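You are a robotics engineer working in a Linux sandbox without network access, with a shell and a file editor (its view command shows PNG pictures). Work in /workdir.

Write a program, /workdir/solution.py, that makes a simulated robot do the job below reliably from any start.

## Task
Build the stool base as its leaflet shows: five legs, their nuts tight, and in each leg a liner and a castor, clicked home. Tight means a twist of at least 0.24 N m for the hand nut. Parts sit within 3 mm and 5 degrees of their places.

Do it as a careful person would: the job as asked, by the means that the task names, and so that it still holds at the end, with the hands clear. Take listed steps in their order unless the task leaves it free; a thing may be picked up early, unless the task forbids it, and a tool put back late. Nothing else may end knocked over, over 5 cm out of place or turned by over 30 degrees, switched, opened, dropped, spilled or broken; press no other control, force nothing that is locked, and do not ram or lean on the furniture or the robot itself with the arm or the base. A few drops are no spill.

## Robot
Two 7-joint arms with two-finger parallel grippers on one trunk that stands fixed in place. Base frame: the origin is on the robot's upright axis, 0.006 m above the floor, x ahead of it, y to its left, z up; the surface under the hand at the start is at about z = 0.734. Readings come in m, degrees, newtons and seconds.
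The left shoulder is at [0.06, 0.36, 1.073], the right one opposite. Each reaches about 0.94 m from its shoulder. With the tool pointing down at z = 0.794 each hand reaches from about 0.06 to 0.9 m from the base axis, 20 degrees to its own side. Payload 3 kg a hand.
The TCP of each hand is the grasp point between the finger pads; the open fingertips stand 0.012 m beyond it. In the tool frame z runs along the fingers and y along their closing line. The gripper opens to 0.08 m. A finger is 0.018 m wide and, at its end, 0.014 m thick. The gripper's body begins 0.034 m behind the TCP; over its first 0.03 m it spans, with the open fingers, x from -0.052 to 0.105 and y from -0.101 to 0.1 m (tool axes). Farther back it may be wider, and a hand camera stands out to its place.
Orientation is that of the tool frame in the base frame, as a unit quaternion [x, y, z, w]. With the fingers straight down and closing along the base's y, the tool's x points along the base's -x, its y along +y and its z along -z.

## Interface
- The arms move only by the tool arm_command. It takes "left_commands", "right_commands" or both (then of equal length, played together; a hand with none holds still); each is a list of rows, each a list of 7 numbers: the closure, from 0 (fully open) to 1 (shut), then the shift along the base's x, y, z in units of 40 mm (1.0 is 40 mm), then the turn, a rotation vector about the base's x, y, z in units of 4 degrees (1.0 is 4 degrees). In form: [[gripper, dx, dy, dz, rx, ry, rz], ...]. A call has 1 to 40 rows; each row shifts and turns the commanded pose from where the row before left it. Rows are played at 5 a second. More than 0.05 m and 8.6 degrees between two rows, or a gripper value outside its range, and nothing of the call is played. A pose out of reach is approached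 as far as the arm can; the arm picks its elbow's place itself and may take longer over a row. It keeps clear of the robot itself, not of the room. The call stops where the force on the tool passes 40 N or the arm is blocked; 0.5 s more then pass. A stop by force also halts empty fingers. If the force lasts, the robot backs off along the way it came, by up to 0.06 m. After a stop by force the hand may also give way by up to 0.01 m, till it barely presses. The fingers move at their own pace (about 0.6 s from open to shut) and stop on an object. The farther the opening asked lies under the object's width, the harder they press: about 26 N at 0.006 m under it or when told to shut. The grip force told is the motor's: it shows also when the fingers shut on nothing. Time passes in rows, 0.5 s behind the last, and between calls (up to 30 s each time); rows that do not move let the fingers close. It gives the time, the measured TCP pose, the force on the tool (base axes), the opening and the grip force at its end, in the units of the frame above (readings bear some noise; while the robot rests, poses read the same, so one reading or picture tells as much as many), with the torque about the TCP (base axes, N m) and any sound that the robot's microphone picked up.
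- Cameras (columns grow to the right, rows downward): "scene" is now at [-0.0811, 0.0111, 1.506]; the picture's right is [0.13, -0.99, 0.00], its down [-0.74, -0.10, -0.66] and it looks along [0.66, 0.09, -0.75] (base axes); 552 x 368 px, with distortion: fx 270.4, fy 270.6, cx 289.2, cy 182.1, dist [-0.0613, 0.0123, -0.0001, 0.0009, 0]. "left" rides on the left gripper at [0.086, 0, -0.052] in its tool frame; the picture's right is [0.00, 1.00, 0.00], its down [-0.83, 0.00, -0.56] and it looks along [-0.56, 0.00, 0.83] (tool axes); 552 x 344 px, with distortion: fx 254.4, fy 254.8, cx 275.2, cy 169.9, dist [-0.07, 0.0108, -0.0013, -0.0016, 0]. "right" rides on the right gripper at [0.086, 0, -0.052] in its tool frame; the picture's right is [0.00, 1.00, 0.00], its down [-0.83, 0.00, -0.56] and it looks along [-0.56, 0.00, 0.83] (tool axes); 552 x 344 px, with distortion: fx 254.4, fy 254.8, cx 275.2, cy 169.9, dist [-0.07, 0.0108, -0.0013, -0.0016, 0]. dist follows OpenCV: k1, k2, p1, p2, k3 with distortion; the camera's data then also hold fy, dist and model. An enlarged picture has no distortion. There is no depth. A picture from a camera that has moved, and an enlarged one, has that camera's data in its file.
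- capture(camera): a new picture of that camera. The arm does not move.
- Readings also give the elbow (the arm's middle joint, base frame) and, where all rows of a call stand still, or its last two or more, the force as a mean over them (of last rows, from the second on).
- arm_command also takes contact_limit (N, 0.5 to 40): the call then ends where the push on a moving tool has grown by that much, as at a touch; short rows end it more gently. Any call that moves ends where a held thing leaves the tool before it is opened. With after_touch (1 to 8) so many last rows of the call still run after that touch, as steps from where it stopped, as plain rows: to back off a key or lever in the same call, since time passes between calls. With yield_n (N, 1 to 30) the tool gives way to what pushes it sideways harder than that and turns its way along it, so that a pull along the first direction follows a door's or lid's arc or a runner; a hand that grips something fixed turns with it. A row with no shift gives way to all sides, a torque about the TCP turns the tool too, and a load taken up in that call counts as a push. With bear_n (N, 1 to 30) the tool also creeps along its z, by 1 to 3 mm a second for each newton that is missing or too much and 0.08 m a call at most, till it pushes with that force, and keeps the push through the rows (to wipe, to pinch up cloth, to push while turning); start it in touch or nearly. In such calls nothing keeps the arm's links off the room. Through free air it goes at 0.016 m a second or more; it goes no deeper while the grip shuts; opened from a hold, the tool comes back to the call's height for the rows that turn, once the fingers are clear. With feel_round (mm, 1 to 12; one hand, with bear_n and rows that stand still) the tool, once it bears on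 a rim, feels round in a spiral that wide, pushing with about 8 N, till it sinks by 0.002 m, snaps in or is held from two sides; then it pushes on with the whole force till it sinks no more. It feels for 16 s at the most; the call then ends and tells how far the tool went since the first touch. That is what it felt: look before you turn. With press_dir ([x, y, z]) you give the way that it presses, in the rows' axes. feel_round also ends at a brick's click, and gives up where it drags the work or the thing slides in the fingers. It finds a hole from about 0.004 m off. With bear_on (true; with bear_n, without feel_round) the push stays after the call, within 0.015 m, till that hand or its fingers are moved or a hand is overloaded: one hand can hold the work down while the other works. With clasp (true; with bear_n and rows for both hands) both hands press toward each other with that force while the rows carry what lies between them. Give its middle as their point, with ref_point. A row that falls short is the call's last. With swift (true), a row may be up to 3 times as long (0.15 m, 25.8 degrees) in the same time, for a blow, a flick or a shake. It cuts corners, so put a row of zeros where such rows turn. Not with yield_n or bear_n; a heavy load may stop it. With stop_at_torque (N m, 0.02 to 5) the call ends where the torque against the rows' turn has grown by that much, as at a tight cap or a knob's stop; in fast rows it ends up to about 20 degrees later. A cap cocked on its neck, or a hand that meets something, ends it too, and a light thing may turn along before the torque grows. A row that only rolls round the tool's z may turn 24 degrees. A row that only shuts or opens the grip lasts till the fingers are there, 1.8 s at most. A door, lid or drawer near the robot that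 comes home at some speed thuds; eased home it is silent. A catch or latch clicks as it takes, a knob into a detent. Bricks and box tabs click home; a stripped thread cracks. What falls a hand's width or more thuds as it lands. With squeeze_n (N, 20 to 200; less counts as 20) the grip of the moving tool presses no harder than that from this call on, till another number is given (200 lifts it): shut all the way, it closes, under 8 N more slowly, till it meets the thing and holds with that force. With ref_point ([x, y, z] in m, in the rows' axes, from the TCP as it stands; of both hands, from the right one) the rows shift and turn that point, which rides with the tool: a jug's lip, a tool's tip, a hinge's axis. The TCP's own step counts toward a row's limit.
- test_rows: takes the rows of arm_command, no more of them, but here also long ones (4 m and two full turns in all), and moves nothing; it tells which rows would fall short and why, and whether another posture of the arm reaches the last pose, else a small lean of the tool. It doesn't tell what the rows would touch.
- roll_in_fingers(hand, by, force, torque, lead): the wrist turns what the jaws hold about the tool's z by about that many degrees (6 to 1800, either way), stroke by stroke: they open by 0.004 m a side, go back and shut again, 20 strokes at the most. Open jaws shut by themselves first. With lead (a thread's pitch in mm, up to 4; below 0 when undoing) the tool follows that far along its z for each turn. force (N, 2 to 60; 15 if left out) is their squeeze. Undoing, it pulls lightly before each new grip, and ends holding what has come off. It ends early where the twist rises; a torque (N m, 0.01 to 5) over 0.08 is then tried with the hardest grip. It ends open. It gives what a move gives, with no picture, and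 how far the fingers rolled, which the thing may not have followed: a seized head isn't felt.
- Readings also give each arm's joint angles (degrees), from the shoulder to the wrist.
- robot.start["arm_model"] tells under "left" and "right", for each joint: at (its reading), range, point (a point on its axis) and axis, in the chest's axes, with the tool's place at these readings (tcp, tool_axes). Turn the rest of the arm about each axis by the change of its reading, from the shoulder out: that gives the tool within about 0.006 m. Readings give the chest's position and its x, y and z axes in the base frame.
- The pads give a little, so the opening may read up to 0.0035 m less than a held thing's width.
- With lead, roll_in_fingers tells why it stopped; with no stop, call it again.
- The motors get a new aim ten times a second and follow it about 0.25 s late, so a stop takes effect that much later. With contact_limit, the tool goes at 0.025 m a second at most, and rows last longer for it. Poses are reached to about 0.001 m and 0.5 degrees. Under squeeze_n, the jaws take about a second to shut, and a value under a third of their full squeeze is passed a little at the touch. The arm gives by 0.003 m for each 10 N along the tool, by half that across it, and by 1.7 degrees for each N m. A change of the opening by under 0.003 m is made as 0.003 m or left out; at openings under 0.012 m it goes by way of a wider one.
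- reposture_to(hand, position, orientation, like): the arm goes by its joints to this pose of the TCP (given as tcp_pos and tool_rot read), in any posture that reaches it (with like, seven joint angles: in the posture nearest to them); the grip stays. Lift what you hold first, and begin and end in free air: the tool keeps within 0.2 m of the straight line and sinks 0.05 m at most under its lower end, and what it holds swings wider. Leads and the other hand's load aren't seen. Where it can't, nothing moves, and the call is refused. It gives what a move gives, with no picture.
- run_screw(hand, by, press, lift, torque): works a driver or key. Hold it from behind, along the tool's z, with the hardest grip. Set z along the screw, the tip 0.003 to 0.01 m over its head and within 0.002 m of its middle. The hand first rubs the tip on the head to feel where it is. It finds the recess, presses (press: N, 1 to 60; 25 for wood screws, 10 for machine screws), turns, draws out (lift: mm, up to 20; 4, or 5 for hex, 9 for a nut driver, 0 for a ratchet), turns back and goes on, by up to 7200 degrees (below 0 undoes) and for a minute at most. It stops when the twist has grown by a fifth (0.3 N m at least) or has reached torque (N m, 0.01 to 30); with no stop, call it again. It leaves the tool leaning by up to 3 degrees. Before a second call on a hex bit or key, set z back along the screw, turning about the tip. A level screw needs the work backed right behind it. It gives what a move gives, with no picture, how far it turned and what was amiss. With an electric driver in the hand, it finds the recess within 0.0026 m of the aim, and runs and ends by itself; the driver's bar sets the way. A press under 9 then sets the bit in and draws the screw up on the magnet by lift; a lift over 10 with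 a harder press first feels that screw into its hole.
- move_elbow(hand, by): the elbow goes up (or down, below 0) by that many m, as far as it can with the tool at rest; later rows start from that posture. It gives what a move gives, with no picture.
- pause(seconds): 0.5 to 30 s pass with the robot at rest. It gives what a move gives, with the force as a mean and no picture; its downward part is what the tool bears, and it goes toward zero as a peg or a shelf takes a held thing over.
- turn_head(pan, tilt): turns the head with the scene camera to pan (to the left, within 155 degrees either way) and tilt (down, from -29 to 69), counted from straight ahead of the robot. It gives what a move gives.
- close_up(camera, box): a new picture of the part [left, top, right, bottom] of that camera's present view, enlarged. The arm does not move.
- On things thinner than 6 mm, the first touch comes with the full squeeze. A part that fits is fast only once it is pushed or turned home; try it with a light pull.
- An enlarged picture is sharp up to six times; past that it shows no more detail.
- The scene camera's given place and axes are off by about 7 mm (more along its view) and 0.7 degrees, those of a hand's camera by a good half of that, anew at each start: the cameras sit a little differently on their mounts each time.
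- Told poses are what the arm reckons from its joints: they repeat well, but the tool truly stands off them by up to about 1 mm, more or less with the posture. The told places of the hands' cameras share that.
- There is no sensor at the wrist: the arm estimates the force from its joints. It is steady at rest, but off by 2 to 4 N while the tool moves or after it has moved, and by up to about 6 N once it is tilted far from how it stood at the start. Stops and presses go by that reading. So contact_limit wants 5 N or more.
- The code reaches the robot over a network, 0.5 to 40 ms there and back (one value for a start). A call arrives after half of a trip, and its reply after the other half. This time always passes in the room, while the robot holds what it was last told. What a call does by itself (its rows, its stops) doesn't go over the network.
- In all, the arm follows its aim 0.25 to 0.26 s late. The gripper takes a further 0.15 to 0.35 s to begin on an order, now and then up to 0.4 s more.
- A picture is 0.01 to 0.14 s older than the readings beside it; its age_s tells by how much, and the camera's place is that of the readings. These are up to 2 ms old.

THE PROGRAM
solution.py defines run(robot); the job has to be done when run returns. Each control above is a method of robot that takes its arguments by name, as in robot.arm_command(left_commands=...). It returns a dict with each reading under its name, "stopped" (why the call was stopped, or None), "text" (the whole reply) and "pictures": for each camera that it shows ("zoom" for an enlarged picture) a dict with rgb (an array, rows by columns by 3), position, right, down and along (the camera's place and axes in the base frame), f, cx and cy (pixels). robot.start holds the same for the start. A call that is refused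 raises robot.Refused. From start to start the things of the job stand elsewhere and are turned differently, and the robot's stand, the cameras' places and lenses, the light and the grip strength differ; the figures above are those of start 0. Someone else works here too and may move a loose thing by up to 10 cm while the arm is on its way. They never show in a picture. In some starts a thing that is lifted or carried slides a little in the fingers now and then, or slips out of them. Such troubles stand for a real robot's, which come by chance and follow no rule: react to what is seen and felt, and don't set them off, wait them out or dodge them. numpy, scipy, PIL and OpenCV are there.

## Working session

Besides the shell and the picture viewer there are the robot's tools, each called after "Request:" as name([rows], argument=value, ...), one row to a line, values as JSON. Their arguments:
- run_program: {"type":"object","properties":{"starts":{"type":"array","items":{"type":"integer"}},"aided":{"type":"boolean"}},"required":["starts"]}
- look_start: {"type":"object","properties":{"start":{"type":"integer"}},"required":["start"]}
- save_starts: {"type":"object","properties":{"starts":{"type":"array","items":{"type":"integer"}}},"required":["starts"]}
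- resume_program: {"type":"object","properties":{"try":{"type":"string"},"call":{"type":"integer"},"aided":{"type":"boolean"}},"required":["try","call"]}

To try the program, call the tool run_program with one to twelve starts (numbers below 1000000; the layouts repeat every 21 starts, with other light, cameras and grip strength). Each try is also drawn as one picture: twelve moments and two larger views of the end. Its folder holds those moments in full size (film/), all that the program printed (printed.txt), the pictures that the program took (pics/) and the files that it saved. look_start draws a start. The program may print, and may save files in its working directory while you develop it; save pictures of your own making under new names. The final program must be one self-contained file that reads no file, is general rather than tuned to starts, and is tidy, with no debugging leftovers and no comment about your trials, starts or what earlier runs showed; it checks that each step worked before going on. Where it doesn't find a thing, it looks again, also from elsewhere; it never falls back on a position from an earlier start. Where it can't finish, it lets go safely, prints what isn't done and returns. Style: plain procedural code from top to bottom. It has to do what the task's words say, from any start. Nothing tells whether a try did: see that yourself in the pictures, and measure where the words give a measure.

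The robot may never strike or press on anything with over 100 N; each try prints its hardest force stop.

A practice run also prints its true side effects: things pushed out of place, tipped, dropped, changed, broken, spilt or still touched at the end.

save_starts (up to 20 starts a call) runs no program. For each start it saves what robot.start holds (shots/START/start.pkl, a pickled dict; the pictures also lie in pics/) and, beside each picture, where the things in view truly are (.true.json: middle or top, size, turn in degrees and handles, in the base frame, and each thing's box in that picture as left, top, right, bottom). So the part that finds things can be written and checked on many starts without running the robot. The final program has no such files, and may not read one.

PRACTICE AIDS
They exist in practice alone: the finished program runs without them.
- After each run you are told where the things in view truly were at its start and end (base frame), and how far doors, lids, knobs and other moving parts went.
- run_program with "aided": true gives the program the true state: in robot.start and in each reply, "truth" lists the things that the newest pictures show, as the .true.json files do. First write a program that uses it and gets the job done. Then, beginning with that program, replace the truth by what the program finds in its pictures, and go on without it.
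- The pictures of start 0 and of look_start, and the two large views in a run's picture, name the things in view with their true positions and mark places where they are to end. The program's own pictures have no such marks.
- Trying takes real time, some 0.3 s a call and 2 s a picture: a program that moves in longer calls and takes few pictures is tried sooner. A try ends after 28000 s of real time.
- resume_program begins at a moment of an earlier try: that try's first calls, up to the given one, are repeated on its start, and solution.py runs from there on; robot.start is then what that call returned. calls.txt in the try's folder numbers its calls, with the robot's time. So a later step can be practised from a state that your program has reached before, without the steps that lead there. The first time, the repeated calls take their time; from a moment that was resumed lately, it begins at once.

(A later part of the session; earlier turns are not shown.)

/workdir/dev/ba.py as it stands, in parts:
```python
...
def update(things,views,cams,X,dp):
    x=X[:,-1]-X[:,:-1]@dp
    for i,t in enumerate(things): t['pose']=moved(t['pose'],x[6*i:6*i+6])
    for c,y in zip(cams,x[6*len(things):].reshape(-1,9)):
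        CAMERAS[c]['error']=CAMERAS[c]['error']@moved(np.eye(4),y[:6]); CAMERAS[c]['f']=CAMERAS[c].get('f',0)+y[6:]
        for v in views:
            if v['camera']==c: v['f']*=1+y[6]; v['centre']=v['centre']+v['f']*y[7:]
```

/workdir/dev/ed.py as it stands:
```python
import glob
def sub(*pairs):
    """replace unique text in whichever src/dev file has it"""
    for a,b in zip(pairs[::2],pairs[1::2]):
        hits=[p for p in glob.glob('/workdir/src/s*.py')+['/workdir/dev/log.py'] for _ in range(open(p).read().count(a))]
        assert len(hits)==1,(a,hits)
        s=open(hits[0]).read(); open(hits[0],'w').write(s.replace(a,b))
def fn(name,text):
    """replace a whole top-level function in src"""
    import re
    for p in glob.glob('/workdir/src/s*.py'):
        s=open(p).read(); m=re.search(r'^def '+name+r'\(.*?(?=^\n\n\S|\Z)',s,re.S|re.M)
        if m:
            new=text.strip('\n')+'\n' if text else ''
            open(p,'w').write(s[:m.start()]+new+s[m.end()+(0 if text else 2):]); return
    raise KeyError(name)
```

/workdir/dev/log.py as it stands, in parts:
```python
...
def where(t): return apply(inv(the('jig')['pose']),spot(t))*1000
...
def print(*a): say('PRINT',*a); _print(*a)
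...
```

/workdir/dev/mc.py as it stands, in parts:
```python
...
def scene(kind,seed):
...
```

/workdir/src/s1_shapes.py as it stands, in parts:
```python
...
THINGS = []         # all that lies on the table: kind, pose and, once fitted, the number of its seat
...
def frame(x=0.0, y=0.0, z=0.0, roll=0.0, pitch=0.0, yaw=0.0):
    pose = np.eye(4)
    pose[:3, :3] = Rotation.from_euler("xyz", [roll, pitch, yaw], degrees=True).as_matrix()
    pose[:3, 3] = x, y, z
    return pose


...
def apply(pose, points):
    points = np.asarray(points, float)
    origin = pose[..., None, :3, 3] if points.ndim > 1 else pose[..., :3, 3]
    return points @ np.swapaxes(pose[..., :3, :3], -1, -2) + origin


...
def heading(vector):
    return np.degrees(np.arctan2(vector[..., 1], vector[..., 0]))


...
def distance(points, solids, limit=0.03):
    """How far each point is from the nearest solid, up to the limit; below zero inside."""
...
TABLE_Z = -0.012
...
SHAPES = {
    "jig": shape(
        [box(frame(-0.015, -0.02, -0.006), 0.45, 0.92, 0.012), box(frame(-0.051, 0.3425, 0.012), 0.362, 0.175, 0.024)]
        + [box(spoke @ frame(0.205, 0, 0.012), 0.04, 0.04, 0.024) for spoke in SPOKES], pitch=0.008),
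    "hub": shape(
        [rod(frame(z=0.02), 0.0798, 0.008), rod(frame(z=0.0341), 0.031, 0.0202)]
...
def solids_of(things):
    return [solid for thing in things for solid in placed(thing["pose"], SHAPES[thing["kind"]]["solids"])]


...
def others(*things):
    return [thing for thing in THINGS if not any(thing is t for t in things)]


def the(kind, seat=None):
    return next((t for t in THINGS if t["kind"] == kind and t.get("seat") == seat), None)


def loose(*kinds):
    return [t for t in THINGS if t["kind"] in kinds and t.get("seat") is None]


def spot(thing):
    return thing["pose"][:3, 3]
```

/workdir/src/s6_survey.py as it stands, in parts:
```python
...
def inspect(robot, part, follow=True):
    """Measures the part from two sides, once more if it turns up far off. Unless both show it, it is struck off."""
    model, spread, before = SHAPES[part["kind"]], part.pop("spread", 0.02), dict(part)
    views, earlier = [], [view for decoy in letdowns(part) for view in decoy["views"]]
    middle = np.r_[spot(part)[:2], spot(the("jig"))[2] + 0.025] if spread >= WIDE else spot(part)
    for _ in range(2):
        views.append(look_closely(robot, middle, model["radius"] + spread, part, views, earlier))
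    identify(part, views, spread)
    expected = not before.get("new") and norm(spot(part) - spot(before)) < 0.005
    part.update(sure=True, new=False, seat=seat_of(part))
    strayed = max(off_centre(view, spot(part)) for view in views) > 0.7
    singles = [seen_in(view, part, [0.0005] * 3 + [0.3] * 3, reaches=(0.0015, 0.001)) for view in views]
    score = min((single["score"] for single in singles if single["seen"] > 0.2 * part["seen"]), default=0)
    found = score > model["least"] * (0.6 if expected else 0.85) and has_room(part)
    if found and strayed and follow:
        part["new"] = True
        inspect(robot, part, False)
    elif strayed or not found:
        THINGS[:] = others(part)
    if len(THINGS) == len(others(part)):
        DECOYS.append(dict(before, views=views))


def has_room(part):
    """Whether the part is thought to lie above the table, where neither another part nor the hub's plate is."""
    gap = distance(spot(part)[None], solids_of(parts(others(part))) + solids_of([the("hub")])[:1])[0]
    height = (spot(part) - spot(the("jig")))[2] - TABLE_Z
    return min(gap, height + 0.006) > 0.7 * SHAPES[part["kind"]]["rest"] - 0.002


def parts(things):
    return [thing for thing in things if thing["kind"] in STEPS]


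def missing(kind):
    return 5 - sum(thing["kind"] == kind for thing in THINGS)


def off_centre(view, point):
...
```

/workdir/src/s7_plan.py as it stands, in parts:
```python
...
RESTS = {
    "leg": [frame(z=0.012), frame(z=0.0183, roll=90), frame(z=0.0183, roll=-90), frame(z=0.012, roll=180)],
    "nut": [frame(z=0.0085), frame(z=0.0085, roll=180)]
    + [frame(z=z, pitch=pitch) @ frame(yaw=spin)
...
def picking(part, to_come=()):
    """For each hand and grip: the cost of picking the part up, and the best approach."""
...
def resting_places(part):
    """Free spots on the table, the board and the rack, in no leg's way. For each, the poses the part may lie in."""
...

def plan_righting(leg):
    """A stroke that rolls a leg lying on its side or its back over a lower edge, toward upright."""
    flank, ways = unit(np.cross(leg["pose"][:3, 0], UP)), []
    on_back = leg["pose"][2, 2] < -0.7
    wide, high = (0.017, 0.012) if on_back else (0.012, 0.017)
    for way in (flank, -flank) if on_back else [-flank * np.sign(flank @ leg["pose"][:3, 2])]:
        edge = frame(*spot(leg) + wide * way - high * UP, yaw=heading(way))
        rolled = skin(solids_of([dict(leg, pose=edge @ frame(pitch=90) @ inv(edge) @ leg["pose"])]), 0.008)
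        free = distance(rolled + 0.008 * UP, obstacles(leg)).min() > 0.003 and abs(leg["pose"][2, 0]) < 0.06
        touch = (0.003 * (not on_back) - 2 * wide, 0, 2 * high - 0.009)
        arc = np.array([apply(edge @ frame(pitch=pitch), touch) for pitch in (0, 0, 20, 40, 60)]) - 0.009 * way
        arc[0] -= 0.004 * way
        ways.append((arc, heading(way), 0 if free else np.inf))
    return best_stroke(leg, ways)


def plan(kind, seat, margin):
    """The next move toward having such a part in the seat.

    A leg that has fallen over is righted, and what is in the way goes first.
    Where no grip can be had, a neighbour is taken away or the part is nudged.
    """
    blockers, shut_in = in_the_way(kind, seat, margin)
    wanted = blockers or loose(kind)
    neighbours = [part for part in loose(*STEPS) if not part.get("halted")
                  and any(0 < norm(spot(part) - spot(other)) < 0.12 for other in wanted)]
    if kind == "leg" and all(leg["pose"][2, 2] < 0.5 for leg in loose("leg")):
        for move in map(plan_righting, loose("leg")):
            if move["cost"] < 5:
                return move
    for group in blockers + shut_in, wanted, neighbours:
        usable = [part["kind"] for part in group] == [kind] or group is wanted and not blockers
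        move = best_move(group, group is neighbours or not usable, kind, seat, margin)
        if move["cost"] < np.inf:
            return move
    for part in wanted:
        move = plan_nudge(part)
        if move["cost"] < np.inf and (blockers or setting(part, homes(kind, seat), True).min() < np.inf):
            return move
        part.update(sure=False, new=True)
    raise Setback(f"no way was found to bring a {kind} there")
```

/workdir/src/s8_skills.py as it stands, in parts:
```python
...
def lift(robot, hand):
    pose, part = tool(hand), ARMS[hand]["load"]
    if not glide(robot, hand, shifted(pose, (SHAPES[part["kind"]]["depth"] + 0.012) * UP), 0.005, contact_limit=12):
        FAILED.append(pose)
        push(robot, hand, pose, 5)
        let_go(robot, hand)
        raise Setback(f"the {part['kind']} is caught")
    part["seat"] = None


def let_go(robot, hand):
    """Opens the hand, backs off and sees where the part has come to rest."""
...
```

Request:
run_program(starts=[4013,4014,4015,4016,4017,4018,4019,4020,4021,4022,4023,4024], aided=true)

```text
start 4013: the program ran to its end; ended at 2723 s after 2153 calls; force stops 0; side effects: none; picture: runs/034_start4013/film.png
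truly, at the start (base frame, m): stool leg middle [0.33, -0.249, 0.758], turned -89.0 degrees; socket liner middle [0.341, 0.387, 0.766], turned -90.0 degrees; stool leg middle [0.41, -0.312, 0.758], turned -90.0 degrees; socket liner middle [0.417, 0.387, 0.766], turned -90.0 degrees; stool leg middle [0.48, -0.312, 0.758], turned -90.0 degrees; socket liner middle [0.493, 0.387, 0.766], turned -90.0 degrees; stool leg middle [0.645, -0.301, 0.758], turned 162.0 degrees; socket liner middle [0.569, 0.386, 0.766], turned -90.0 degrees; stool leg middle [0.703, -0.194, 0.758], turned 169.0 degrees; socket liner middle [0.645, 0.386, 0.766], turned -90.0 degrees; hand nut middle [0.341, 0.328, 0.779], turned -90.0 degrees; new castor middle [0.356, 0.45, 0.787], turned -90.0 degrees; hand nut middle [0.417, 0.328, 0.779], turned -90.0 degrees; new castor middle [0.345, 0.189, 0.769], turned 50.0 degrees; hand nut middle [0.493, 0.328, 0.779], turned -90.0 degrees; new castor middle [0.463, 0.18, 0.769], turned 132.0 degrees
truly, at the end (base frame, m): stool leg middle [0.503, -0.078, 0.782], turned -108.0 degrees; socket liner middle [0.479, -0.155, 0.79], turned -126.0 degrees; new castor middle [0.476, -0.142, 0.82], turned 15.0 degrees; lever middle [0.484, -0.643, 0.771], turned -90.0 degrees; tissue middle [0.605, -0.741, 0.781], its own corners [[0.667, -0.666, 0.768], [0.666, -0.816, 0.768], [0.558, -0.809, 0.824], [0.56, -0.671, 0.825]], 75% lying open
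leg 5: the castor has slipped out of the fingers
leg 5: the leg has slipped out of the fingers
nut 4: the nut has slipped out of the fingers
liner 2: the liner has slipped out of the fingers
Not done: nut 1, liner 1, castor 1

start 4014: the program ran to its end; ended at 2568 s after 2003 calls; force stops 0; side effects: none; picture: runs/034_start4014/film.png
truly, at the start (base frame, m): stool leg middle [0.322, -0.263, 0.77], turned -90.0 degrees; socket liner middle [0.317, 0.435, 0.778], turned -90.0 degrees; stool leg middle [0.392, -0.263, 0.77], turned -90.0 degrees; socket liner middle [0.393, 0.436, 0.778], turned -90.0 degrees; stool leg middle [0.462, -0.262, 0.77], turned -90.0 degrees; socket liner middle [0.469, 0.437, 0.778], turned -90.0 degrees; stool leg middle [0.532, -0.261, 0.77], turned -90.0 degrees; socket liner middle [0.545, 0.437, 0.778], turned -90.0 degrees; stool leg middle [0.694, -0.209, 0.77], turned 36.0 degrees; socket liner middle [0.621, 0.438, 0.778], turned -90.0 degrees; hand nut middle [0.317, 0.376, 0.791], turned -90.0 degrees; new castor middle [0.457, 0.31, 0.794], turned 175.0 degrees; hand nut middle [0.393, 0.377, 0.791], turned -90.0 degrees; new castor middle [0.312, 0.284, 0.781], turned -58.0 degrees; hand nut middle [0.469, 0.378, 0.791], turned -90.0 degrees; new castor middle [0.405, 0.559, 0.769], turned 176.0 degrees
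truly, at the end (base frame, m): stool leg middle [0.39, 0.098, 0.794], turned -179.0 degrees; stool leg middle [0.483, -0.028, 0.794], turned -108.0 degrees; socket liner middle [0.309, 0.097, 0.803], turned 22.0 degrees; new castor middle [0.319, 0.106, 0.832], turned -49.0 degrees; tissue middle [0.59, -0.69, 0.793], its own corners [[0.651, -0.614, 0.781], [0.653, -0.764, 0.781], [0.544, -0.758, 0.836], [0.545, -0.621, 0.837]], 75% lying open; packet middle [0.6, -0.689, 0.774], turned -90.0 degrees; glass cloth middle [0.625, 0.695, 0.755], its own corners [[0.452, 0.814, 0.749], [0.452, 0.566, 0.749], [0.8, 0.57, 0.752], [0.795, 0.821, 0.751]], 69% lying open
leg 5: the castor has slipped out of the fingers
leg 1: the leg has slipped out of the fingers
nut 4: the nut has slipped out of the fingers
liner 5: the liner has slipped out of the fingers
The stool base is built.

start 4015: the program ran to its end; ended at 2117 s after 1754 calls; force stops 0; side effects: none; picture: runs/034_start4015/film.png
truly, at the start (base frame, m): stool leg middle [0.536, -0.209, 0.755], turned -86.0 degrees; socket liner middle [0.488, 0.488, 0.763], turned -86.0 degrees; stool leg middle [0.606, -0.204, 0.755], turned -86.0 degrees; socket liner middle [0.564, 0.493, 0.763], turned -86.0 degrees; stool leg middle [0.675, -0.2, 0.755], turned -86.0 degrees; socket liner middle [0.64, 0.498, 0.763], turned -86.0 degrees; stool leg middle [0.745, -0.195, 0.755], turned -86.0 degrees; socket liner middle [0.716, 0.503, 0.763], turned -86.0 degrees; stool leg middle [0.877, -0.077, 0.755], turned 56.0 degrees; socket liner middle [0.791, 0.508, 0.763], turned -86.0 degrees; hand nut middle [0.492, 0.429, 0.776], turned -86.0 degrees; new castor middle [0.582, 0.378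, 0.766], turned -141.0 degrees; hand nut middle [0.568, 0.434, 0.776], turned -86.0 degrees; new castor middle [0.469, 0.341, 0.766], turned 168.0 degrees; hand nut middle [0.644, 0.439, 0.776], turned -86.0 degrees; new castor middle [0.65, 0.562, 0.784], turned -86.0 degrees
truly, at the end (base frame, m): socket liner middle [0.663, -0.042, 0.787], turned 166.0 degrees; stool leg middle [0.683, 0.036, 0.779], turned -104.0 degrees; new castor middle [0.651, -0.046, 0.817], turned 105.0 degrees
leg 3: the leg has slipped out of the fingers
leg 4: the hand met something on its way down
nut 5: the nut has slipped out of the fingers
nut 1: no way was found to bring a nut there
nut 1: no way was found to bring a nut there
nut 1: no way was found to bring a nut there
nut 1: no way was found to bring a nut there
nut 1: no way was found to bring a nut there
nut 1: no way was found to bring a nut there
nut 1: no way was found to bring a nut there
nut 1: no way was found to bring a nut there
nut 1: no way was found to bring a nut there
nut 1: no way was found to bring a nut there
nut 1: no way was found to bring a nut there
nut 1: no way was found to bring a nut there
Not done: nut 1, liner 1, castor 1

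start 4016: the program ran to its end; ended at 2402 s after 1889 calls; force stops 1, the hardest at 40 N; side effects: none; picture: runs/034_start4016/film.png
truly, at the start (base frame, m): stool leg middle [0.462, -0.175, 0.756], turned -103.0 degrees; socket liner middle [0.559, 0.389, 0.767], turned -95.0 degrees; stool leg middle [0.57, -0.214, 0.759], turned -106.0 degrees; socket liner middle [0.635, 0.382, 0.767], turned -95.0 degrees; stool leg middle [0.633, -0.319, 0.759], turned -95.0 degrees; socket liner middle [0.71, 0.375, 0.767], turned -95.0 degrees; stool leg middle [0.703, -0.326, 0.759], turned -95.0 degrees; socket liner middle [0.786, 0.368, 0.767], turned -95.0 degrees; stool leg middle [0.855, -0.323, 0.759], turned 25.0 degrees; socket liner middle [0.862, 0.361, 0.767], turned -95.0 degrees; hand nut middle [0.554, 0.331, 0.779], turned -95.0 degrees; new castor middle [0.528, 0.274, 0.769], turned -175.0 degrees; hand nut middle [0.629, 0.324, 0.779], turned -95.0 degrees; new castor middle [0.66, 0.511, 0.758], turned -53.0 degrees; hand nut middle [0.705, 0.316, 0.779], turned -95.0 degrees; new castor middle [0.731, 0.437, 0.788], turned -95.0 degrees
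truly, at the end (base frame, m): stool leg middle [0.598, 0.048, 0.783], turned 174.0 degrees; socket liner middle [0.518, 0.057, 0.791], turned -142.0 degrees; new castor middle [0.511, 0.068, 0.821], turned 30.0 degrees; lever middle [0.607, -0.649, 0.772], turned -95.0 degrees
leg 3: the leg has slipped out of the fingers
leg 5: the castor has slipped out of the fingers
nut 3: the nut has slipped out of the fingers
liner 4: the liner has slipped out of the fingers
liner 1: the liner has slipped out of the fingers
castor 3: the castor has slipped out of the fingers
castor 4: the castor has slipped out of the fingers
The stool base is built.

start 4017: the program ran to its end; ended at 2375 s after 1917 calls; force stops 0; side effects: none; picture: runs/034_start4017/film.png
truly, at the start (base frame, m): stool leg middle [0.43, -0.168, 0.758], turned 84.0 degrees; socket liner middle [0.448, 0.412, 0.766], turned -92.0 degrees; stool leg middle [0.5, -0.288, 0.758], turned -92.0 degrees; socket liner middle [0.524, 0.41, 0.766], turned -92.0 degrees; stool leg middle [0.57, -0.29, 0.758], turned -92.0 degrees; socket liner middle [0.6, 0.408, 0.766], turned -92.0 degrees; stool leg middle [0.66, -0.219, 0.758], turned -93.0 degrees; socket liner middle [0.676, 0.406, 0.766], turned -92.0 degrees; stool leg middle [0.746, -0.282, 0.758], turned -111.0 degrees; socket liner middle [0.752, 0.404, 0.766], turned -92.0 degrees; hand nut middle [0.447, 0.353, 0.778], turned -92.0 degrees; new castor middle [0.464, 0.474, 0.787], turned -92.0 degrees; hand nut middle [0.523, 0.351, 0.778], turned -92.0 degrees; new castor middle [0.504, 0.291, 0.768], turned -90.0 degrees; hand nut middle [0.599, 0.349, 0.778], turned -92.0 degrees; new castor middle [0.616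, 0.47, 0.787], turned -92.0 degrees
truly, at the end (base frame, m): stool leg middle [0.51, 0.074, 0.782], turned 178.0 degrees; socket liner middle [0.429, 0.076, 0.79], turned -100.0 degrees; stool leg middle [0.605, 0.199, 0.782], turned 106.0 degrees; socket liner middle [0.582, 0.276, 0.79], turned -126.0 degrees; new castor middle [0.583, 0.289, 0.82], turned 0.0 degrees; new castor middle [0.441, 0.083, 0.82], turned -60.0 degrees; lever middle [0.566, -0.621, 0.771], turned -92.0 degrees
leg 2: the leg has slipped out of the fingers
nut 3: the nut has slipped out of the fingers
liner 5: the liner has slipped out of the fingers
castor 3: the castor has slipped out of the fingers
The stool base is built.

start 4018: the program ran to its end; ended at 2292 s after 1831 calls; force stops 0; side effects: none; picture: runs/034_start4018/film.png
truly, at the start (base frame, m): stool leg middle [0.502, -0.283, 0.773], turned -85.0 degrees; socket liner middle [0.439, 0.412, 0.781], turned -85.0 degrees; stool leg middle [0.572, -0.277, 0.773], turned -85.0 degrees; socket liner middle [0.515, 0.419, 0.781], turned -85.0 degrees; stool leg middle [0.652, -0.227, 0.773], turned 98.0 degrees; socket liner middle [0.59, 0.426, 0.781], turned -85.0 degrees; stool leg middle [0.711, -0.264, 0.773], turned -85.0 degrees; socket liner middle [0.666, 0.433, 0.781], turned -85.0 degrees; stool leg middle [0.863, -0.129, 0.773], turned -163.0 degrees; socket liner middle [0.742, 0.44, 0.781], turned -85.0 degrees; hand nut middle [0.444, 0.354, 0.794], turned -85.0 degrees; new castor middle [0.386, 0.526, 0.772], turned -131.0 degrees; hand nut middle [0.52, 0.36, 0.794], turned -85.0 degrees; new castor middle [0.523, 0.483, 0.803], turned -85.0 degrees; hand nut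 middle [0.596, 0.367, 0.794], turned -85.0 degrees; new castor middle [0.556, 0.225, 0.784], turned -90.0 degrees
truly, at the end (base frame, m): socket liner middle [0.624, -0.115, 0.805], turned 128.0 degrees; stool leg middle [0.642, -0.036, 0.797], turned -103.0 degrees; new castor middle [0.633, -0.105, 0.835], turned -45.0 degrees; lever middle [0.676, -0.6, 0.786], turned -85.0 degrees
leg 3: the leg has slipped out of the fingers
leg 3: the leg is not where it was
leg 4: the castor has slipped out of the fingers
leg 4: the leg has slipped out of the fingers
nut 4: the nut has slipped out of the fingers
nut 1: no way was found to bring a nut there
nut 1: no way was found to bring a nut there
nut 1: no way was found to bring a nut there
nut 1: no way was found to bring a nut there
nut 1: no way was found to bring a nut there
nut 1: no way was found to bring a nut there
nut 1: no way was found to bring a nut there
nut 1: no way was found to bring a nut there
nut 1: no way was found to bring a nut there
nut 1: no way was found to bring a nut there
nut 1: no way was found to bring a nut there
nut 1: no way was found to bring a nut there
nut 1: no way was found to bring a nut there
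nut 1: no way was found to bring a nut there
liner 5: the liner has slipped out of the fingers
Not done: nut 1, liner 1, castor 1

start 4019: the program ran to its end; ended at 2174 s after 1705 calls; force stops 0; side effects: none; picture: runs/034_start4019/film.png
truly, at the start (base frame, m): stool leg middle [0.453, -0.088, 0.767], turned 93.0 degrees; socket liner middle [0.431, 0.497, 0.775], turned -89.0 degrees; stool leg middle [0.512, -0.2, 0.767], turned -89.0 degrees; socket liner middle [0.507, 0.498, 0.775], turned -89.0 degrees; stool leg middle [0.582, -0.199, 0.767], turned -89.0 degrees; socket liner middle [0.583, 0.499, 0.775], turned -89.0 degrees; stool leg middle [0.652, -0.198, 0.767], turned -89.0 degrees; socket liner middle [0.659, 0.5, 0.775], turned -89.0 degrees; stool leg middle [0.778, -0.166, 0.767], turned -99.0 degrees; socket liner middle [0.735, 0.502, 0.775], turned -89.0 degrees; hand nut middle [0.432, 0.438, 0.788], turned -89.0 degrees; new castor middle [0.406, 0.625, 0.77], turned 100.0 degrees; hand nut middle [0.508, 0.439, 0.788], turned -89.0 degrees; new castor middle [0.52, 0.561, 0.796], turned -89.0 degrees; hand nut middle [0.584, 0.44, 0.788], turned -89.0 degrees; new castor middle [0.518, 0.379, 0.778], turned -97.0 degrees
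truly, at the end (base frame, m): socket liner middle [0.577, -0.042, 0.799], turned -152.0 degrees; stool leg middle [0.601, 0.036, 0.791], turned -107.0 degrees; new castor middle [0.589, -0.035, 0.829], turned -61.0 degrees
leg 3: the hand met something on its way down
leg 3: the leg has slipped out of the fingers
leg 1: no way was found to bring a leg there
leg 1: no way was found to bring a leg there
leg 1: no way was found to bring a leg there
leg 1: no way was found to bring a leg there
leg 1: no way was found to bring a leg there
leg 1: no way was found to bring a leg there
leg 1: no way was found to bring a leg there
leg 1: no way was found to bring a leg there
leg 1: no way was found to bring a leg there
leg 1: no way was found to bring a leg there
leg 1: no way was found to bring a leg there
leg 1: no way was found to bring a leg there
leg 1: no way was found to bring a leg there
leg 1: no way was found to bring a leg there
leg 1: no way was found to bring a leg there
nut 3: the nut has slipped out of the fingers
liner 4: the liner has slipped out of the fingers
castor 4: the castor has slipped out of the fingers
Not done: leg 1, nut 1, liner 1, castor 1

start 4020: the program ran to its end; ended at 2693 s after 2103 calls; force stops 0; side effects: none; picture: runs/034_start4020/film.png
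truly, at the start (base frame, m): stool leg middle [0.423, -0.321, 0.769], turned -92.0 degrees; socket liner middle [0.451, 0.377, 0.777], turned -92.0 degrees; stool leg middle [0.492, -0.324, 0.769], turned -92.0 degrees; socket liner middle [0.527, 0.374, 0.777], turned -92.0 degrees; stool leg middle [0.561, -0.393, 0.769], turned -98.0 degrees; socket liner middle [0.603, 0.37, 0.777], turned -92.0 degrees; stool leg middle [0.689, -0.203, 0.769], turned 87.0 degrees; socket liner middle [0.679, 0.367, 0.777], turned -92.0 degrees; stool leg middle [0.804, -0.222, 0.769], turned 114.0 degrees; socket liner middle [0.755, 0.364, 0.777], turned -92.0 degrees; hand nut middle [0.449, 0.318, 0.79], turned -92.0 degrees; new castor middle [0.444, 0.504, 0.773], turned 91.0 degrees; hand nut middle [0.524, 0.315, 0.79], turned -92.0 degrees; new castor middle [0.435, 0.162, 0.78], turned 86.0 degrees; hand nut middle [0.6, 0.312, 0.79], turned -92.0 degrees; new castor middle [0.519, 0.218, 0.78], turned -27.0 degrees
truly, at the end (base frame, m): stool leg middle [0.507, 0.038, 0.793], turned 177.0 degrees; socket liner middle [0.427, 0.042, 0.801], turned -51.0 degrees; new castor middle [0.417, 0.033, 0.831], turned 136.0 degrees; lever middle [0.554, -0.658, 0.782], turned -92.0 degrees
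leg 3: the fingers did not get the leg
leg 5: the leg has slipped out of the fingers
nut 2: the nut has slipped out of the fingers
liner 1: the liner has slipped out of the fingers
castor 3: the castor has slipped out of the fingers
castor 1: the castor has slipped out of the fingers
The stool base is built.

start 4021: the program ran to its end; ended at 2532 s after 1972 calls; force stops 0; side effects: none; picture: runs/034_start4021/film.png
truly, at the start (base frame, m): stool leg middle [0.517, -0.338, 0.771], turned -84.0 degrees; socket liner middle [0.45, 0.358, 0.779], turned -84.0 degrees; stool leg middle [0.587, -0.331, 0.771], turned -84.0 degrees; socket liner middle [0.525, 0.365, 0.779], turned -84.0 degrees; stool leg middle [0.657, -0.324, 0.771], turned -84.0 degrees; socket liner middle [0.601, 0.372, 0.779], turned -84.0 degrees; stool leg middle [0.728, -0.224, 0.771], turned -82.0 degrees; socket liner middle [0.676, 0.38, 0.779], turned -84.0 degrees; stool leg middle [0.8, -0.225, 0.771], turned -79.0 degrees; socket liner middle [0.752, 0.387, 0.779], turned -84.0 degrees; hand nut middle [0.455, 0.299, 0.792], turned -84.0 degrees; new castor middle [0.517, 0.17, 0.782], turned -128.0 degrees; hand nut middle [0.531, 0.306, 0.792], turned -84.0 degrees; new castor middle [0.449, 0.493, 0.77], turned 8.0 degrees; hand nut middle [0.607, 0.314, 0.792], turned -84.0 degrees; new castor middle [0.618, 0.238, 0.795], turned 95.0 degrees
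truly, at the end (base frame, m): socket liner middle [0.471, 0.022, 0.803], turned -52.0 degrees; stool leg middle [0.552, 0.029, 0.795], turned -174.0 degrees; new castor middle [0.463, 0.031, 0.833], turned 44.0 degrees
leg 5: the leg has slipped out of the fingers
nut 5: the nut has slipped out of the fingers
liner 3: the liner has slipped out of the fingers
liner 1: the castor has slipped out of the fingers
The stool base is built.

start 4022: the program ran to its end; ended at 2389 s after 1872 calls; force stops 0; side effects: none; picture: runs/034_start4022/film.png
truly, at the start (base frame, m): stool leg middle [0.464, -0.162, 0.77], turned -85.0 degrees; socket liner middle [0.406, 0.534, 0.778], turned -85.0 degrees; stool leg middle [0.534, -0.157, 0.77], turned -85.0 degrees; socket liner middle [0.482, 0.54, 0.778], turned -85.0 degrees; stool leg middle [0.6, -0.179, 0.77], turned 97.0 degrees; socket liner middle [0.557, 0.546, 0.778], turned -85.0 degrees; stool leg middle [0.673, -0.145, 0.77], turned -85.0 degrees; socket liner middle [0.633, 0.553, 0.778], turned -85.0 degrees; stool leg middle [0.8, -0.086, 0.77], turned -64.0 degrees; socket liner middle [0.709, 0.559, 0.778], turned -85.0 degrees; hand nut middle [0.411, 0.475, 0.79], turned -85.0 degrees; new castor middle [0.415, 0.598, 0.799], turned -85.0 degrees; hand nut middle [0.487, 0.481, 0.79], turned -85.0 degrees; new castor middle [0.457, 0.293, 0.78], turned 20.0 degrees; hand nut middle [0.562, 0.488, 0.79], turned -85.0 degrees; new castor middle [0.611, 0.676, 0.769], turned 118.0 degrees
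truly, at the end (base frame, m): stool leg middle [0.484, 0.083, 0.769], turned 32.0 degrees; stool leg middle [0.607, 0.085, 0.794], turned -103.0 degrees; socket liner middle [0.588, 0.007, 0.802], turned -160.0 degrees; new castor middle [0.6, 0.013, 0.831], turned -59.0 degrees
leg 4: the leg has slipped out of the fingers
leg 1: no way was found to bring a leg there
leg 1: no way was found to bring a leg there
nut 4: the nut has slipped out of the fingers
castor 3: the castor has slipped out of the fingers
Not done: leg 1, nut 1, liner 1, castor 1

start 4023: the program ran to its end; ended at 2412 s after 1976 calls; force stops 0; side effects: none; picture: runs/034_start4023/film.png
truly, at the start (base frame, m): stool leg middle [0.493, -0.223, 0.756], turned -84.0 degrees; socket liner middle [0.421, 0.472, 0.764], turned -84.0 degrees; stool leg middle [0.563, -0.216, 0.756], turned -84.0 degrees; socket liner middle [0.497, 0.479, 0.764], turned -84.0 degrees; stool leg middle [0.632, -0.209, 0.756], turned -84.0 degrees; socket liner middle [0.572, 0.487, 0.764], turned -84.0 degrees; stool leg middle [0.704, -0.193, 0.756], turned 106.0 degrees; socket liner middle [0.648, 0.495, 0.764], turned -84.0 degrees; stool leg middle [0.848, -0.124, 0.756], turned -118.0 degrees; socket liner middle [0.723, 0.503, 0.764], turned -84.0 degrees; hand nut middle [0.427, 0.413, 0.776], turned -84.0 degrees; new castor middle [0.438, 0.636, 0.754], turned 176.0 degrees; hand nut middle [0.503, 0.421, 0.776], turned -84.0 degrees; new castor middle [0.542, 0.575, 0.779], turned -164.0 degrees; hand nut middle [0.578, 0.429, 0.776], turned -84.0 degrees; new castor middle [0.587, 0.283, 0.766], turned 144.0 degrees
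truly, at the end (base frame, m): stool leg middle [0.605, 0.28, 0.78], turned 113.0 degrees; stool leg middle [0.632, 0.026, 0.78], turned -101.0 degrees; stool leg middle [0.526, 0.143, 0.78], turned -173.0 degrees; socket liner middle [0.616, -0.053, 0.788], turned -98.0 degrees; hand nut middle [0.648, 0.104, 0.798], turned -56.0 degrees; new castor middle [0.607, -0.044, 0.817], turned 45.0 degrees
leg 4: the leg has slipped out of the fingers
leg 5: the castor has slipped out of the fingers
nut 3: the nut has slipped out of the fingers
Not done: nut 1, liner 1, castor 1

start 4024: the program ran to its end; ended at 2676 s after 2032 calls; force stops 0; side effects: none; picture: runs/034_start4024/film.png
truly, at the start (base frame, m): stool leg middle [0.494, -0.2, 0.757], turned -85.0 degrees; socket liner middle [0.534, 0.469, 0.765], turned -93.0 degrees; stool leg middle [0.566, -0.232, 0.757], turned -93.0 degrees; socket liner middle [0.609, 0.465, 0.765], turned -93.0 degrees; stool leg middle [0.636, -0.236, 0.757], turned -93.0 degrees; socket liner middle [0.685, 0.461, 0.765], turned -93.0 degrees; stool leg middle [0.706, -0.239, 0.757], turned -93.0 degrees; socket liner middle [0.761, 0.457, 0.765], turned -93.0 degrees; stool leg middle [0.807, -0.187, 0.757], turned 78.0 degrees; socket liner middle [0.837, 0.453, 0.765], turned -93.0 degrees; hand nut middle [0.53, 0.41, 0.777], turned -93.0 degrees; new castor middle [0.481, 0.271, 0.767], turned -174.0 degrees; hand nut middle [0.606, 0.406, 0.777], turned -93.0 degrees; new castor middle [0.584, 0.608, 0.755], turned -41.0 degrees; hand nut middle [0.682, 0.402, 0.777], turned -93.0 degrees; new castor middle [0.596, 0.294, 0.767], turned 108.0 degrees
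truly, at the end (base frame, m): socket liner middle [0.665, 0.329, 0.789], turned -51.0 degrees; stool leg middle [0.557, 0.013, 0.756], turned -148.0 degrees; stool leg middle [0.685, 0.251, 0.781], turned 105.0 degrees; socket liner middle [0.643, -0.08, 0.789], turned -69.0 degrees; stool leg middle [0.671, -0.004, 0.781], turned -111.0 degrees; new castor middle [0.654, 0.336, 0.819], turned 60.0 degrees; new castor middle [0.652, -0.07, 0.819], turned -45.0 degrees; hand nut middle [0.706, 0.175, 0.799], turned 164.0 degrees; hand nut middle [0.7, 0.07, 0.799], turned -95.0 degrees
leg 4: the leg has slipped out of the fingers
leg 4: the hand met something on its way down
leg 1: no way was found to bring a leg there
leg 1: no way was found to bring a leg there
leg 1: no way was found to bring a leg there
leg 1: no way was found to bring a leg there
nut 3: the nut has slipped out of the fingers
castor 3: the castor has slipped out of the fingers
Not done: leg 1, nut 1, liner 1, castor 1
```

```bash
cd /workdir/dev; for r in 4019 4022 4024; do echo == $r; ./o 034_start$r "PLAN.* leg|inspect.* leg|PRINT leg|DONE leg|TESTDROP leg" 130 | grep -A24 TESTDROP | grep -v "no way" | sed 's/seat None//; s/grip.*->/->/; s/lean.*//' | head -19; done
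```

```text
== 4019
#209 TESTDROP leg [-57 -348 65]
#211 PRINT leg 3: the leg has slipped out of the fingers
#224 inspect v104 leg [-56 -348 12] 0.50>0.61 moved 1  err [0 -0.2 -0.6] tilt 0/0
#224 PLAN leg 2 leg [-56 -348 12] left cost 0.9 -> 2 
#287 DONE leg 2 wall 818
#287 PLAN leg 3 leg [-136 -362 12] left cost 2.7 -> 3 
#341 DONE leg 3 wall 922
#341 PLAN leg 4 leg [-193 -248 12] left cost 1.7 -> 4 
#392 DONE leg 4 wall 1002
#392 PLAN leg 1 leg [131 -333 11] right cost 1.9 -> 1 
#443 DONE leg 1 wall 1073
#456 inspect v136 leg [335 405 -8] 0.53>0.53 moved 10  err [219.6 331.1 -43.8] tilt 49/0
#469 inspect v144 leg [336 404 -10] 0.53>0.52 moved 3  err [221.4 330.1 -45.8] tilt 49/0
#482 inspect v152 leg [336 404 -9] 0.52>0.53 moved 0  err [221.1 329.9 -45.6] tilt 49/0
#495 inspect v160 leg [337 404 -10] 0.53>0.51 moved 1  err [221.9 330.1 -46.5] tilt 49/0
#508 inspect v168 leg [335 405 -8] 0.51>0.53 moved 2  err [220.3 330.7 -44.7] tilt 49/0
#521 inspect v176 leg [335 405 -8] 0.53>0.53 moved 0  err [220.2 330.7 -44.5] tilt 49/0
#534 inspect v184 leg [336 404 -10] 0.53>0.52 moved 2  err [221.3 330.2 -46] tilt 49/0
== 4022
#226 TESTDROP leg [-22 -191 79]
#228 PRINT leg 4: the leg has slipped out of the fingers
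#242 inspect v84 leg [10 -149 10] 0.62>0.49 moved 52  err [-0.4 0.4 -2.4] tilt 178/179
#242 PLAN leg 3 leg [5 -363 13] left cost 0.8 -> 3 
#301 DONE leg 3 wall 811
#301 PLAN leg 4 leg [-72 -389 12] left cost 2.3 -> 4 
#370 DONE leg 4 wall 926
#370 PLAN leg 1 leg [10 -149 10] left cost 61.5 -> None 
#402 inspect v102 leg [-163 -118 11] 0.50>0.45 moved 3  err [1.1 0.2 -1.7] tilt 179/179
#402 PLAN leg 1 leg [136 -313 12] left cost 2.4 -> 1 
#452 DONE leg 1 wall 1042
#452 PLAN NUDGE leg 0 leg [-163 -118 11] right cost 1.1 [-16.6 29.7] 
#475 inspect v111 leg [-177 -126 35] 0.45>0.36 moved 34  GONE err [-10.2 -10.7 22.4] tilt 85/179
#487 inspect v119 leg [-110 2 23] 0.00>0.10 moved 28  GONE err [44.9 123.1 10.8] tilt 62/179
#491 inspect v121 leg [-166 -118 11] 0.46>0.50 moved 1  err [-0.1 -1 -1.1] tilt 175/179
#491 PLAN NUDGE leg 0 leg [-166 -118 11] right cost 1.0 [-17 29.4] 
#513 inspect v124 leg [-166 -116 12] 0.50>0.50 moved 30  err [-0.8 -0.7 -0.3] tilt 178/179
#513 PLAN NUDGE leg 0 leg [-166 -116 12] right cost 0.4 [17.3 -29.3] 
#533 inspect v127 leg [-163 -121 10] 0.50>0.47 moved 28  err [0.6 0.2 -1.7] tilt 175/179
== 4024
#256 TESTDROP leg [32 -90 101]
#258 PRINT leg 4: the leg has slipped out of the fingers
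#272 inspect v94 leg [24 -134 10] 0.66>0.49 moved 45  err [1.8 0.7 -1.4] tilt 179/179
#272 PLAN leg 3 leg [-65 -363 13] left cost 1.5 -> 3 
#279 PRINT leg 4: the hand met something on its way down
#291 inspect v103 leg [-78 -355 35] 0.67>0.24 moved 27  GONE err [19.8 -37.6 21.8] tilt 98/0
#295 inspect v105 leg [-99 -320 12] 0.74>0.64 moved 2  err [0.3 -1.4 -0.9] tilt 0/0
#295 PLAN leg 3 leg [-99 -320 12] left cost 1.1 -> 3 
#358 DONE leg 3 wall 962
#358 PLAN leg 4 leg [5 -363 12] right cost 2.7 -> None 
#395 inspect v116 leg [-190 -235 13] 0.56>0.55 moved 1  err [0.9 -0.6 0] tilt 0/0
#395 PLAN leg 4 leg [-190 -235 13] left cost 1.1 -> 4 
#457 DONE leg 4 wall 1115
#457 PLAN leg 1 leg [24 -134 10] right cost 59.6 -> None 
#491 inspect v127 leg [-159 -115 11] 0.32>0.46 moved 2  err [0.2 -0.7 -1.3] tilt 178/179
#491 PLAN leg 1 leg [103 -304 12] right cost 3.8 -> 1 
#540 DONE leg 1 wall 1257
#540 PLAN NUDGE leg 0 leg [-159 -115 11] left cost 0.4 [17.3 -29.2] 
#563 inspect v136 leg [-155 -120 10] 0.46>0.49 moved 27  err [0.2 0.5 -1.4] tilt 180/179
```

```bash
cd /workdir/dev; cp -r ../src ../src_bak_034; cat > q.py <<'EOF'
from ed import *
sub('''    "leg": [frame(z=0.012), frame(z=0.0183, roll=90), frame(z=0.0183, roll=-90), frame(z=0.012, roll=180)],
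''','''    "leg": [frame(z=0.012), frame(z=0.0183, roll=90), frame(z=0.0183, roll=-90), frame(z=0.012, roll=180),
            frame(z=0.0985, pitch=-90)],
''',
'''    A leg that has fallen over is righted, and what is in the way goes first.
''','''    What is in the way goes first, then a leg that has been stood on its end to turn it over.
''',
'''    wanted = blockers or loose(kind)
''','''    wanted = blockers or [leg for leg in loose("leg") if leg["pose"][2, 0] > 0.9 and kind == "leg"] or loose(kind)
''',
'''    if kind == "leg" and all(leg["pose"][2, 2] < 0.5 for leg in loose("leg")):
        for move in map(plan_righting, loose("leg")):
            if move["cost"] < 5:
                return move
''','',
'''        part.update(sure=False, new=True)
    raise''','''        part.update(sure=False, new=True, stuck=True)
    raise''',
'''def missing(kind):
    return 5 - sum(thing["kind"] == kind for thing in THINGS)
''','''def missing(kind):
    """How many such parts are to be looked for. One that can't be got at does not count: it may be a phantom."""
    return max(0, 5 - sum(thing["kind"] == kind and not thing.get("stuck") for thing in THINGS))
''',
'''    part["seat"] = None


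def let_go''','''    part.update(seat=None, stuck=False)


def let_go''')
fn('plan_righting','')
fn('has_room','''
def has_room(part):
    """Whether the part is thought to lie above the table, where neither another part nor the hub's plate is."""
    gap = distance(spot(part)[None], solids_of(parts(others(part))) + solids_of([the("hub")])[:1])[0]
    x, _, z = apply(inv(the("jig")["pose"]), spot(part))
    return min(gap, z - TABLE_Z + 0.006) > 0.7 * SHAPES[part["kind"]]["rest"] - 0.002 and abs(x) < 0.32
''')
EOF
python3 q.py; cat mc.py | cut -c1-260
```

```text
# Monte Carlo: drop one part somewhere, run the planner till it is seated
import sys; A=sys.argv[1:]; sys.argv=['x']
exec(open('p1.py').read())
LAY=pickle.load(open('layouts.pkl','rb')); KEYS=sorted(LAY)
def scene(kind,seed):
    rng=np.random.default_rng(seed); s=KEYS[rng.integers(len(KEYS))]
    ARMS.clear(); read_start(pickle.load(open(LAY[s]['run']+'/start.pkl','rb'))); THINGS[:]=[dict(t,seat=None) for t in LAY[s]['things']]; FAILED.clear(); J=the('jig')['pose']
    for k in STEPS[:STEPS.index(kind)+1]:
        for seat in ORDER[:5-(k==kind)]: loose(k)[0].update(pose=shifted(home(k,seat),-.008*UP*(k=='nut')),seat=seat)
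    p=loose(kind)[0]
    for t in loose(*STEPS):
        while t is not p and t['kind']=='castor' and distance(skin(solids_of([t]),.005)+.003*UP,solids_of(parts(others(t,p)))+room_for('leg',0)+solids_of(THINGS[:2])*('was' in t)).min()<.002:
            t.update(was=1,pose=J@frame(rng.uniform(-.19,.15),rng.uniform(-.4,.2),.0224,roll=90,yaw=rng.uniform(0,360)))
    R={'leg':[frame(z=.012),frame(z=.0173,roll=90),frame(z=.0173,roll=-90)],'nut':[frame(z=.0085),frame(z=.0085,roll=180),frame(z=.0085,roll=180),frame(z=.0149,pitch=90)@frame(yaw=22.5)],'liner':[frame(z=.02),frame(z=.004,roll=180),frame(z=.0136,pitch=75),fram
    while 1:
        r=rng.integers(len(R)); p['pose']=J@frame(rng.uniform(-.2,.19),rng.uniform(-.4,-.1) if kind=='leg' else rng.uniform(.12,.25),0,yaw=rng.uniform(0,360))@R[r]
        if kind=='liner': p['pose']=p['pose']@frame(yaw=rng.uniform(0,360))
        if distance(skin(solids_of([p]),.004)+.002*UP,solids_of(others(p))).min()>0.0005: return s,p
def solve(kind,seed,verbose=False):
    s,p0=scene(kind,seed); out=[]; t=time.time(); w=where(p0['pose']); tilt=np.degrees(np.arccos(p0['pose'][2,2].clip(-1,1)))
    loc=[apply(inv(sp),w/1000)*1000 for sp in SPOKES]; k=np.argmax([l[0] for l in loc])
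    for n in range(10):
        try: m=plan(kind,0,.008)
        except Setback: out.append('FAIL'); break
        p=m['part']
        if 'stroke' in m:
            if len(m['stroke'])==5: d=unit((m['stroke'][-1]-m['stroke'][0])[:3,3]*(1,1,0)); p['pose']=frame(*spot(p)+.03*d-.005*UP,yaw=heading(p['pose'][:3,0]))
            else: p['pose']=shifted(p['pose'],.85*(m['stroke'][-1]-m['stroke'][0])[:3,3])
            out.append('N%s:%.0f'%(p['kind'][:2],m['cost'])); verbose and print(out[-1],where(p['pose'])); continue
        G=grips(p['kind']); g=G[0][m['grip']]; c=effort(m['goals']@g,G[1][m['grip']]+.012,obstacles(p))[m['side']]
        verbose and print(p['kind'],where(p['pose']),desc(p['pose']@g),m['approach'][3],'->',where(m['goals'][c.argmin()]),desc(m['goals'][c.argmin()]@g))
        p.update(pose=m['goals'][c.argmin()],seat=m['seat'],halted=True); out.append('%s%s%.0f:%.0f'%(p['kind'][:2],'LR'[m['side']],np.degrees(np.arccos(p['pose'][2,2].clip(-1,1))),m['cost']))
        if the(kind,0): break
    else: out.append('LOOP')
    ok=the(kind,0) is not None
    print('ok ' if ok else 'BAD',kind,seed,'lay',s,'leg%d r%.0f y%.0f t%.0f'%(k,*loc[k][:2],tilt),' '.join(out),'%.0fs'%(time.time()-t),flush=True)
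if __name__=='__main__' and A:
    for a in A[1:]:
        for seed in (range(*map(int,a.split('-'))) if '-' in a else [int(a)]): solve(A[0],seed,'-' not in a)
```

```bash
cd /workdir/dev; cat > q.py <<'EOF'
from ed import *
sub('''new=True, stuck=True)''','''new=True, stuck=picking(part)[0].min() == np.inf)''',
'''lie above the table, where''','''lie on the table, where''')
s=open('mc.py').read().replace("R={'leg':[frame(z=.012),","R={'leg':[frame(z=.0108,roll=180,pitch=-1),frame(z=.0108,roll=180,pitch=-1),"); open('mc.py','w').write(s)
EOF
python3 q.py; (timeout 570 python3 mc.py leg 0-14 > /tmp/h1.txt &  timeout 570 python3 mc.py leg 14-28 > /tmp/h2.txt; wait); cat /tmp/h1.txt /tmp/h2.txt
```

```text
ok  leg 0 lay 81 leg0 r199 y143 t90 leR90:7 leL0:4 10s
ok  leg 1 lay 75 leg1 r284 y10 t90 leR90:7 leR0:3 8s
ok  leg 2 lay 81 leg1 r162 y88 t179 leR180:59 leR90:8 leL0:4 25s
ok  leg 3 lay 80 leg1 r253 y50 t179 leR180:58 leL90:9 leR0:3 22s
ok  leg 4 lay 79 leg2 r319 y-126 t90 leR90:41 leR90:7 leR0:3 18s
ok  leg 5 lay 78 leg1 r297 y153 t90 leR90:6 leR0:3 10s
BAD leg 6 lay 74 leg2 r340 y-244 t90 leR90:40 leR90:40 leR90:40 leR90:40 leR90:40 leR90:40 leR90:40 leR90:40 leR90:40 leR90:40 LOOP 133s
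ok  leg 7 lay 83 leg1 r356 y157 t90 leR90:7 leL0:3 10s
ok  leg 8 lay 79 leg2 r279 y-147 t179 leR90:8 leR0:3 7s
BAD leg 9 lay 74 leg2 r358 y-224 t90 leR90:41 leR90:40 leR90:40 leR90:40 leR90:40 leR90:40 leR90:40 leR90:40 leR90:40 leR90:40 LOOP 133s
ok  leg 10 lay 80 leg1 r180 y-67 t90 leR90:41 leL90:7 leR0:3 25s
ok  leg 11 lay 66 leg1 r156 y-106 t179 leL90:8 leR0:3 9s
ok  leg 12 lay 77 leg2 r338 y-178 t179 leR180:57 leR90:7 leR0:3 20s
BAD leg 13 lay 82 leg2 r264 y-75 t179 leR180:59 leR180:57 leR180:57 leR180:57 leR180:57 leR180:57 leR180:57 leR180:57 leR180:57 leR180:57 LOOP 96s
ok  leg 14 lay 66 leg1 r334 y204 t90 leR90:6 leR0:3 8s
ok  leg 15 lay 82 leg2 r270 y-171 t90 leR90:40 leR90:7 leR0:4 25s
ok  leg 16 lay 76 leg1 r208 y-125 t179 leL180:57 leL90:9 leR0:3 18s
ok  leg 17 lay 79 leg1 r306 y-23 t90 leR90:8 leR0:4 12s
ok  leg 18 lay 82 leg1 r276 y174 t179 leR90:45 leR0:7 11s
ok  leg 19 lay 77 leg2 r317 y-163 t179 leR180:58 leR90:10 leR0:4 19s
ok  leg 20 lay 82 leg1 r351 y93 t179 leL90:9 leR0:4 13s
ok  leg 21 lay 71 leg1 r167 y92 t90 leL90:8 leR0:4 8s
ok  leg 22 lay 80 leg1 r392 y-1 t179 leR90:7 leR0:3 13s
ok  leg 23 lay 63 leg1 r222 y155 t179 leL90:9 leR0:3 7s
ok  leg 24 lay 72 leg2 r366 y-218 t90 leR90:7 leR0:3 14s
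ok  leg 25 lay 75 leg1 r387 y-84 t179 leR90:8 leR0:3 7s
ok  leg 26 lay 81 leg2 r233 y-121 t179 leR90:8 leL0:4 10s
BAD leg 27 lay 63 leg2 r228 y-36 t90 leR90:42 leR90:40 leR90:40 leR90:40 leR90:40 leR90:40 leR90:40 leR90:40 leR90:40 leR90:40 LOOP 99s
```

```bash
cd /workdir/dev; cat > q.py <<'EOF'
import sys; sys.argv=['x']
exec(open('mc.py').read())
for seed in (6,13,27):
    s,p=scene('leg',seed)
    for n in range(2):
        m=plan('leg',0,.008); p['pose']=m['goals'][0]; print(seed,spot(the('jig')).round(2),where(p['pose']),'yaw %.0f'%heading(p['pose'][:3,0]),m['cost'].round(1))
    print([(where(P[0])[:2],len(P),(P[:,2,0]>.9).sum()) for P in resting_places(p)])
EOF
timeout 500 python3 q.py | sed 's/array//g; s/np.int64//g; s/  */ /g'
```

```text
6 [0.64 0.21 0.75] [ 95. -385. 18.] yaw 0 40.5
6 [0.64 0.21 0.75] [ 95. -385. 18.] yaw 0 40.1
[(([-140., 540.]), 31, (12)), (([-220., 620.]), 48, (12)), (([-160., -115.]), 18, (12)), (([-190., -235.]), 42, (12)), (([ 65., -190.]), 18, (12)), (([-100., -310.]), 36, (12)), (([ 20., -295.]), 40, (12)), (([-190., -385.]), 48, (12)), (([ 140., -280.]), 48, (12)), (([ -25., -400.]), 48, (12)), (([ 95., -385.]), 48, (12)), (([ 50., 170.]), 12, (12)), (([-160., 185.]), 12, (12)), (([-100., 80.]), 12, (12))]
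13 [0.65 0.14 0.76] [ 140. -280. 12.] yaw 0 59.1
13 [0.65 0.14 0.76] [ 140. -280. 12.] yaw 0 57.3
[(([-140., 560.]), 44, (12)), (([-160., -115.]), 20, (12)), (([-190., -235.]), 52, (12)), (([ 50., -205.]), 36, (12)), (([-100., -310.]), 44, (12)), (([ 20., -325.]), 60, (12)), (([-190., -385.]), 60, (12)), (([ 140., -280.]), 60, (12)), (([ 110., -400.]), 60, (12)), (([140., 5.]), 12, (12)), (([-130., 155.]), 12, (12)), (([ 5., 200.]), 4, (4))]
27 [0.67 0.1 0.75] [ 50. -205. 18.] yaw 90 42.3
27 [0.67 0.1 0.75] [ 50. -205. 18.] yaw 90 40.3
[(([-200., 540.]), 24, (12)), (([-160., -115.]), 18, (12)), (([-190., -235.]), 42, (12)), (([ 50., -205.]), 30, (12)), (([ 35., -325.]), 41, (12)), (([ 140., -280.]), 48, (12)), (([ 125., -400.]), 48, (12)), (([-145., 95.]), 12, (12)), (([ 50., 170.]), 12, (12)), (([-190., -400.]), 40, (12)), (([140., 5.]), 12, (12)), (([ -55., -400.]), 30, (12)), (([-145., 215.]), 12, (12))]
```

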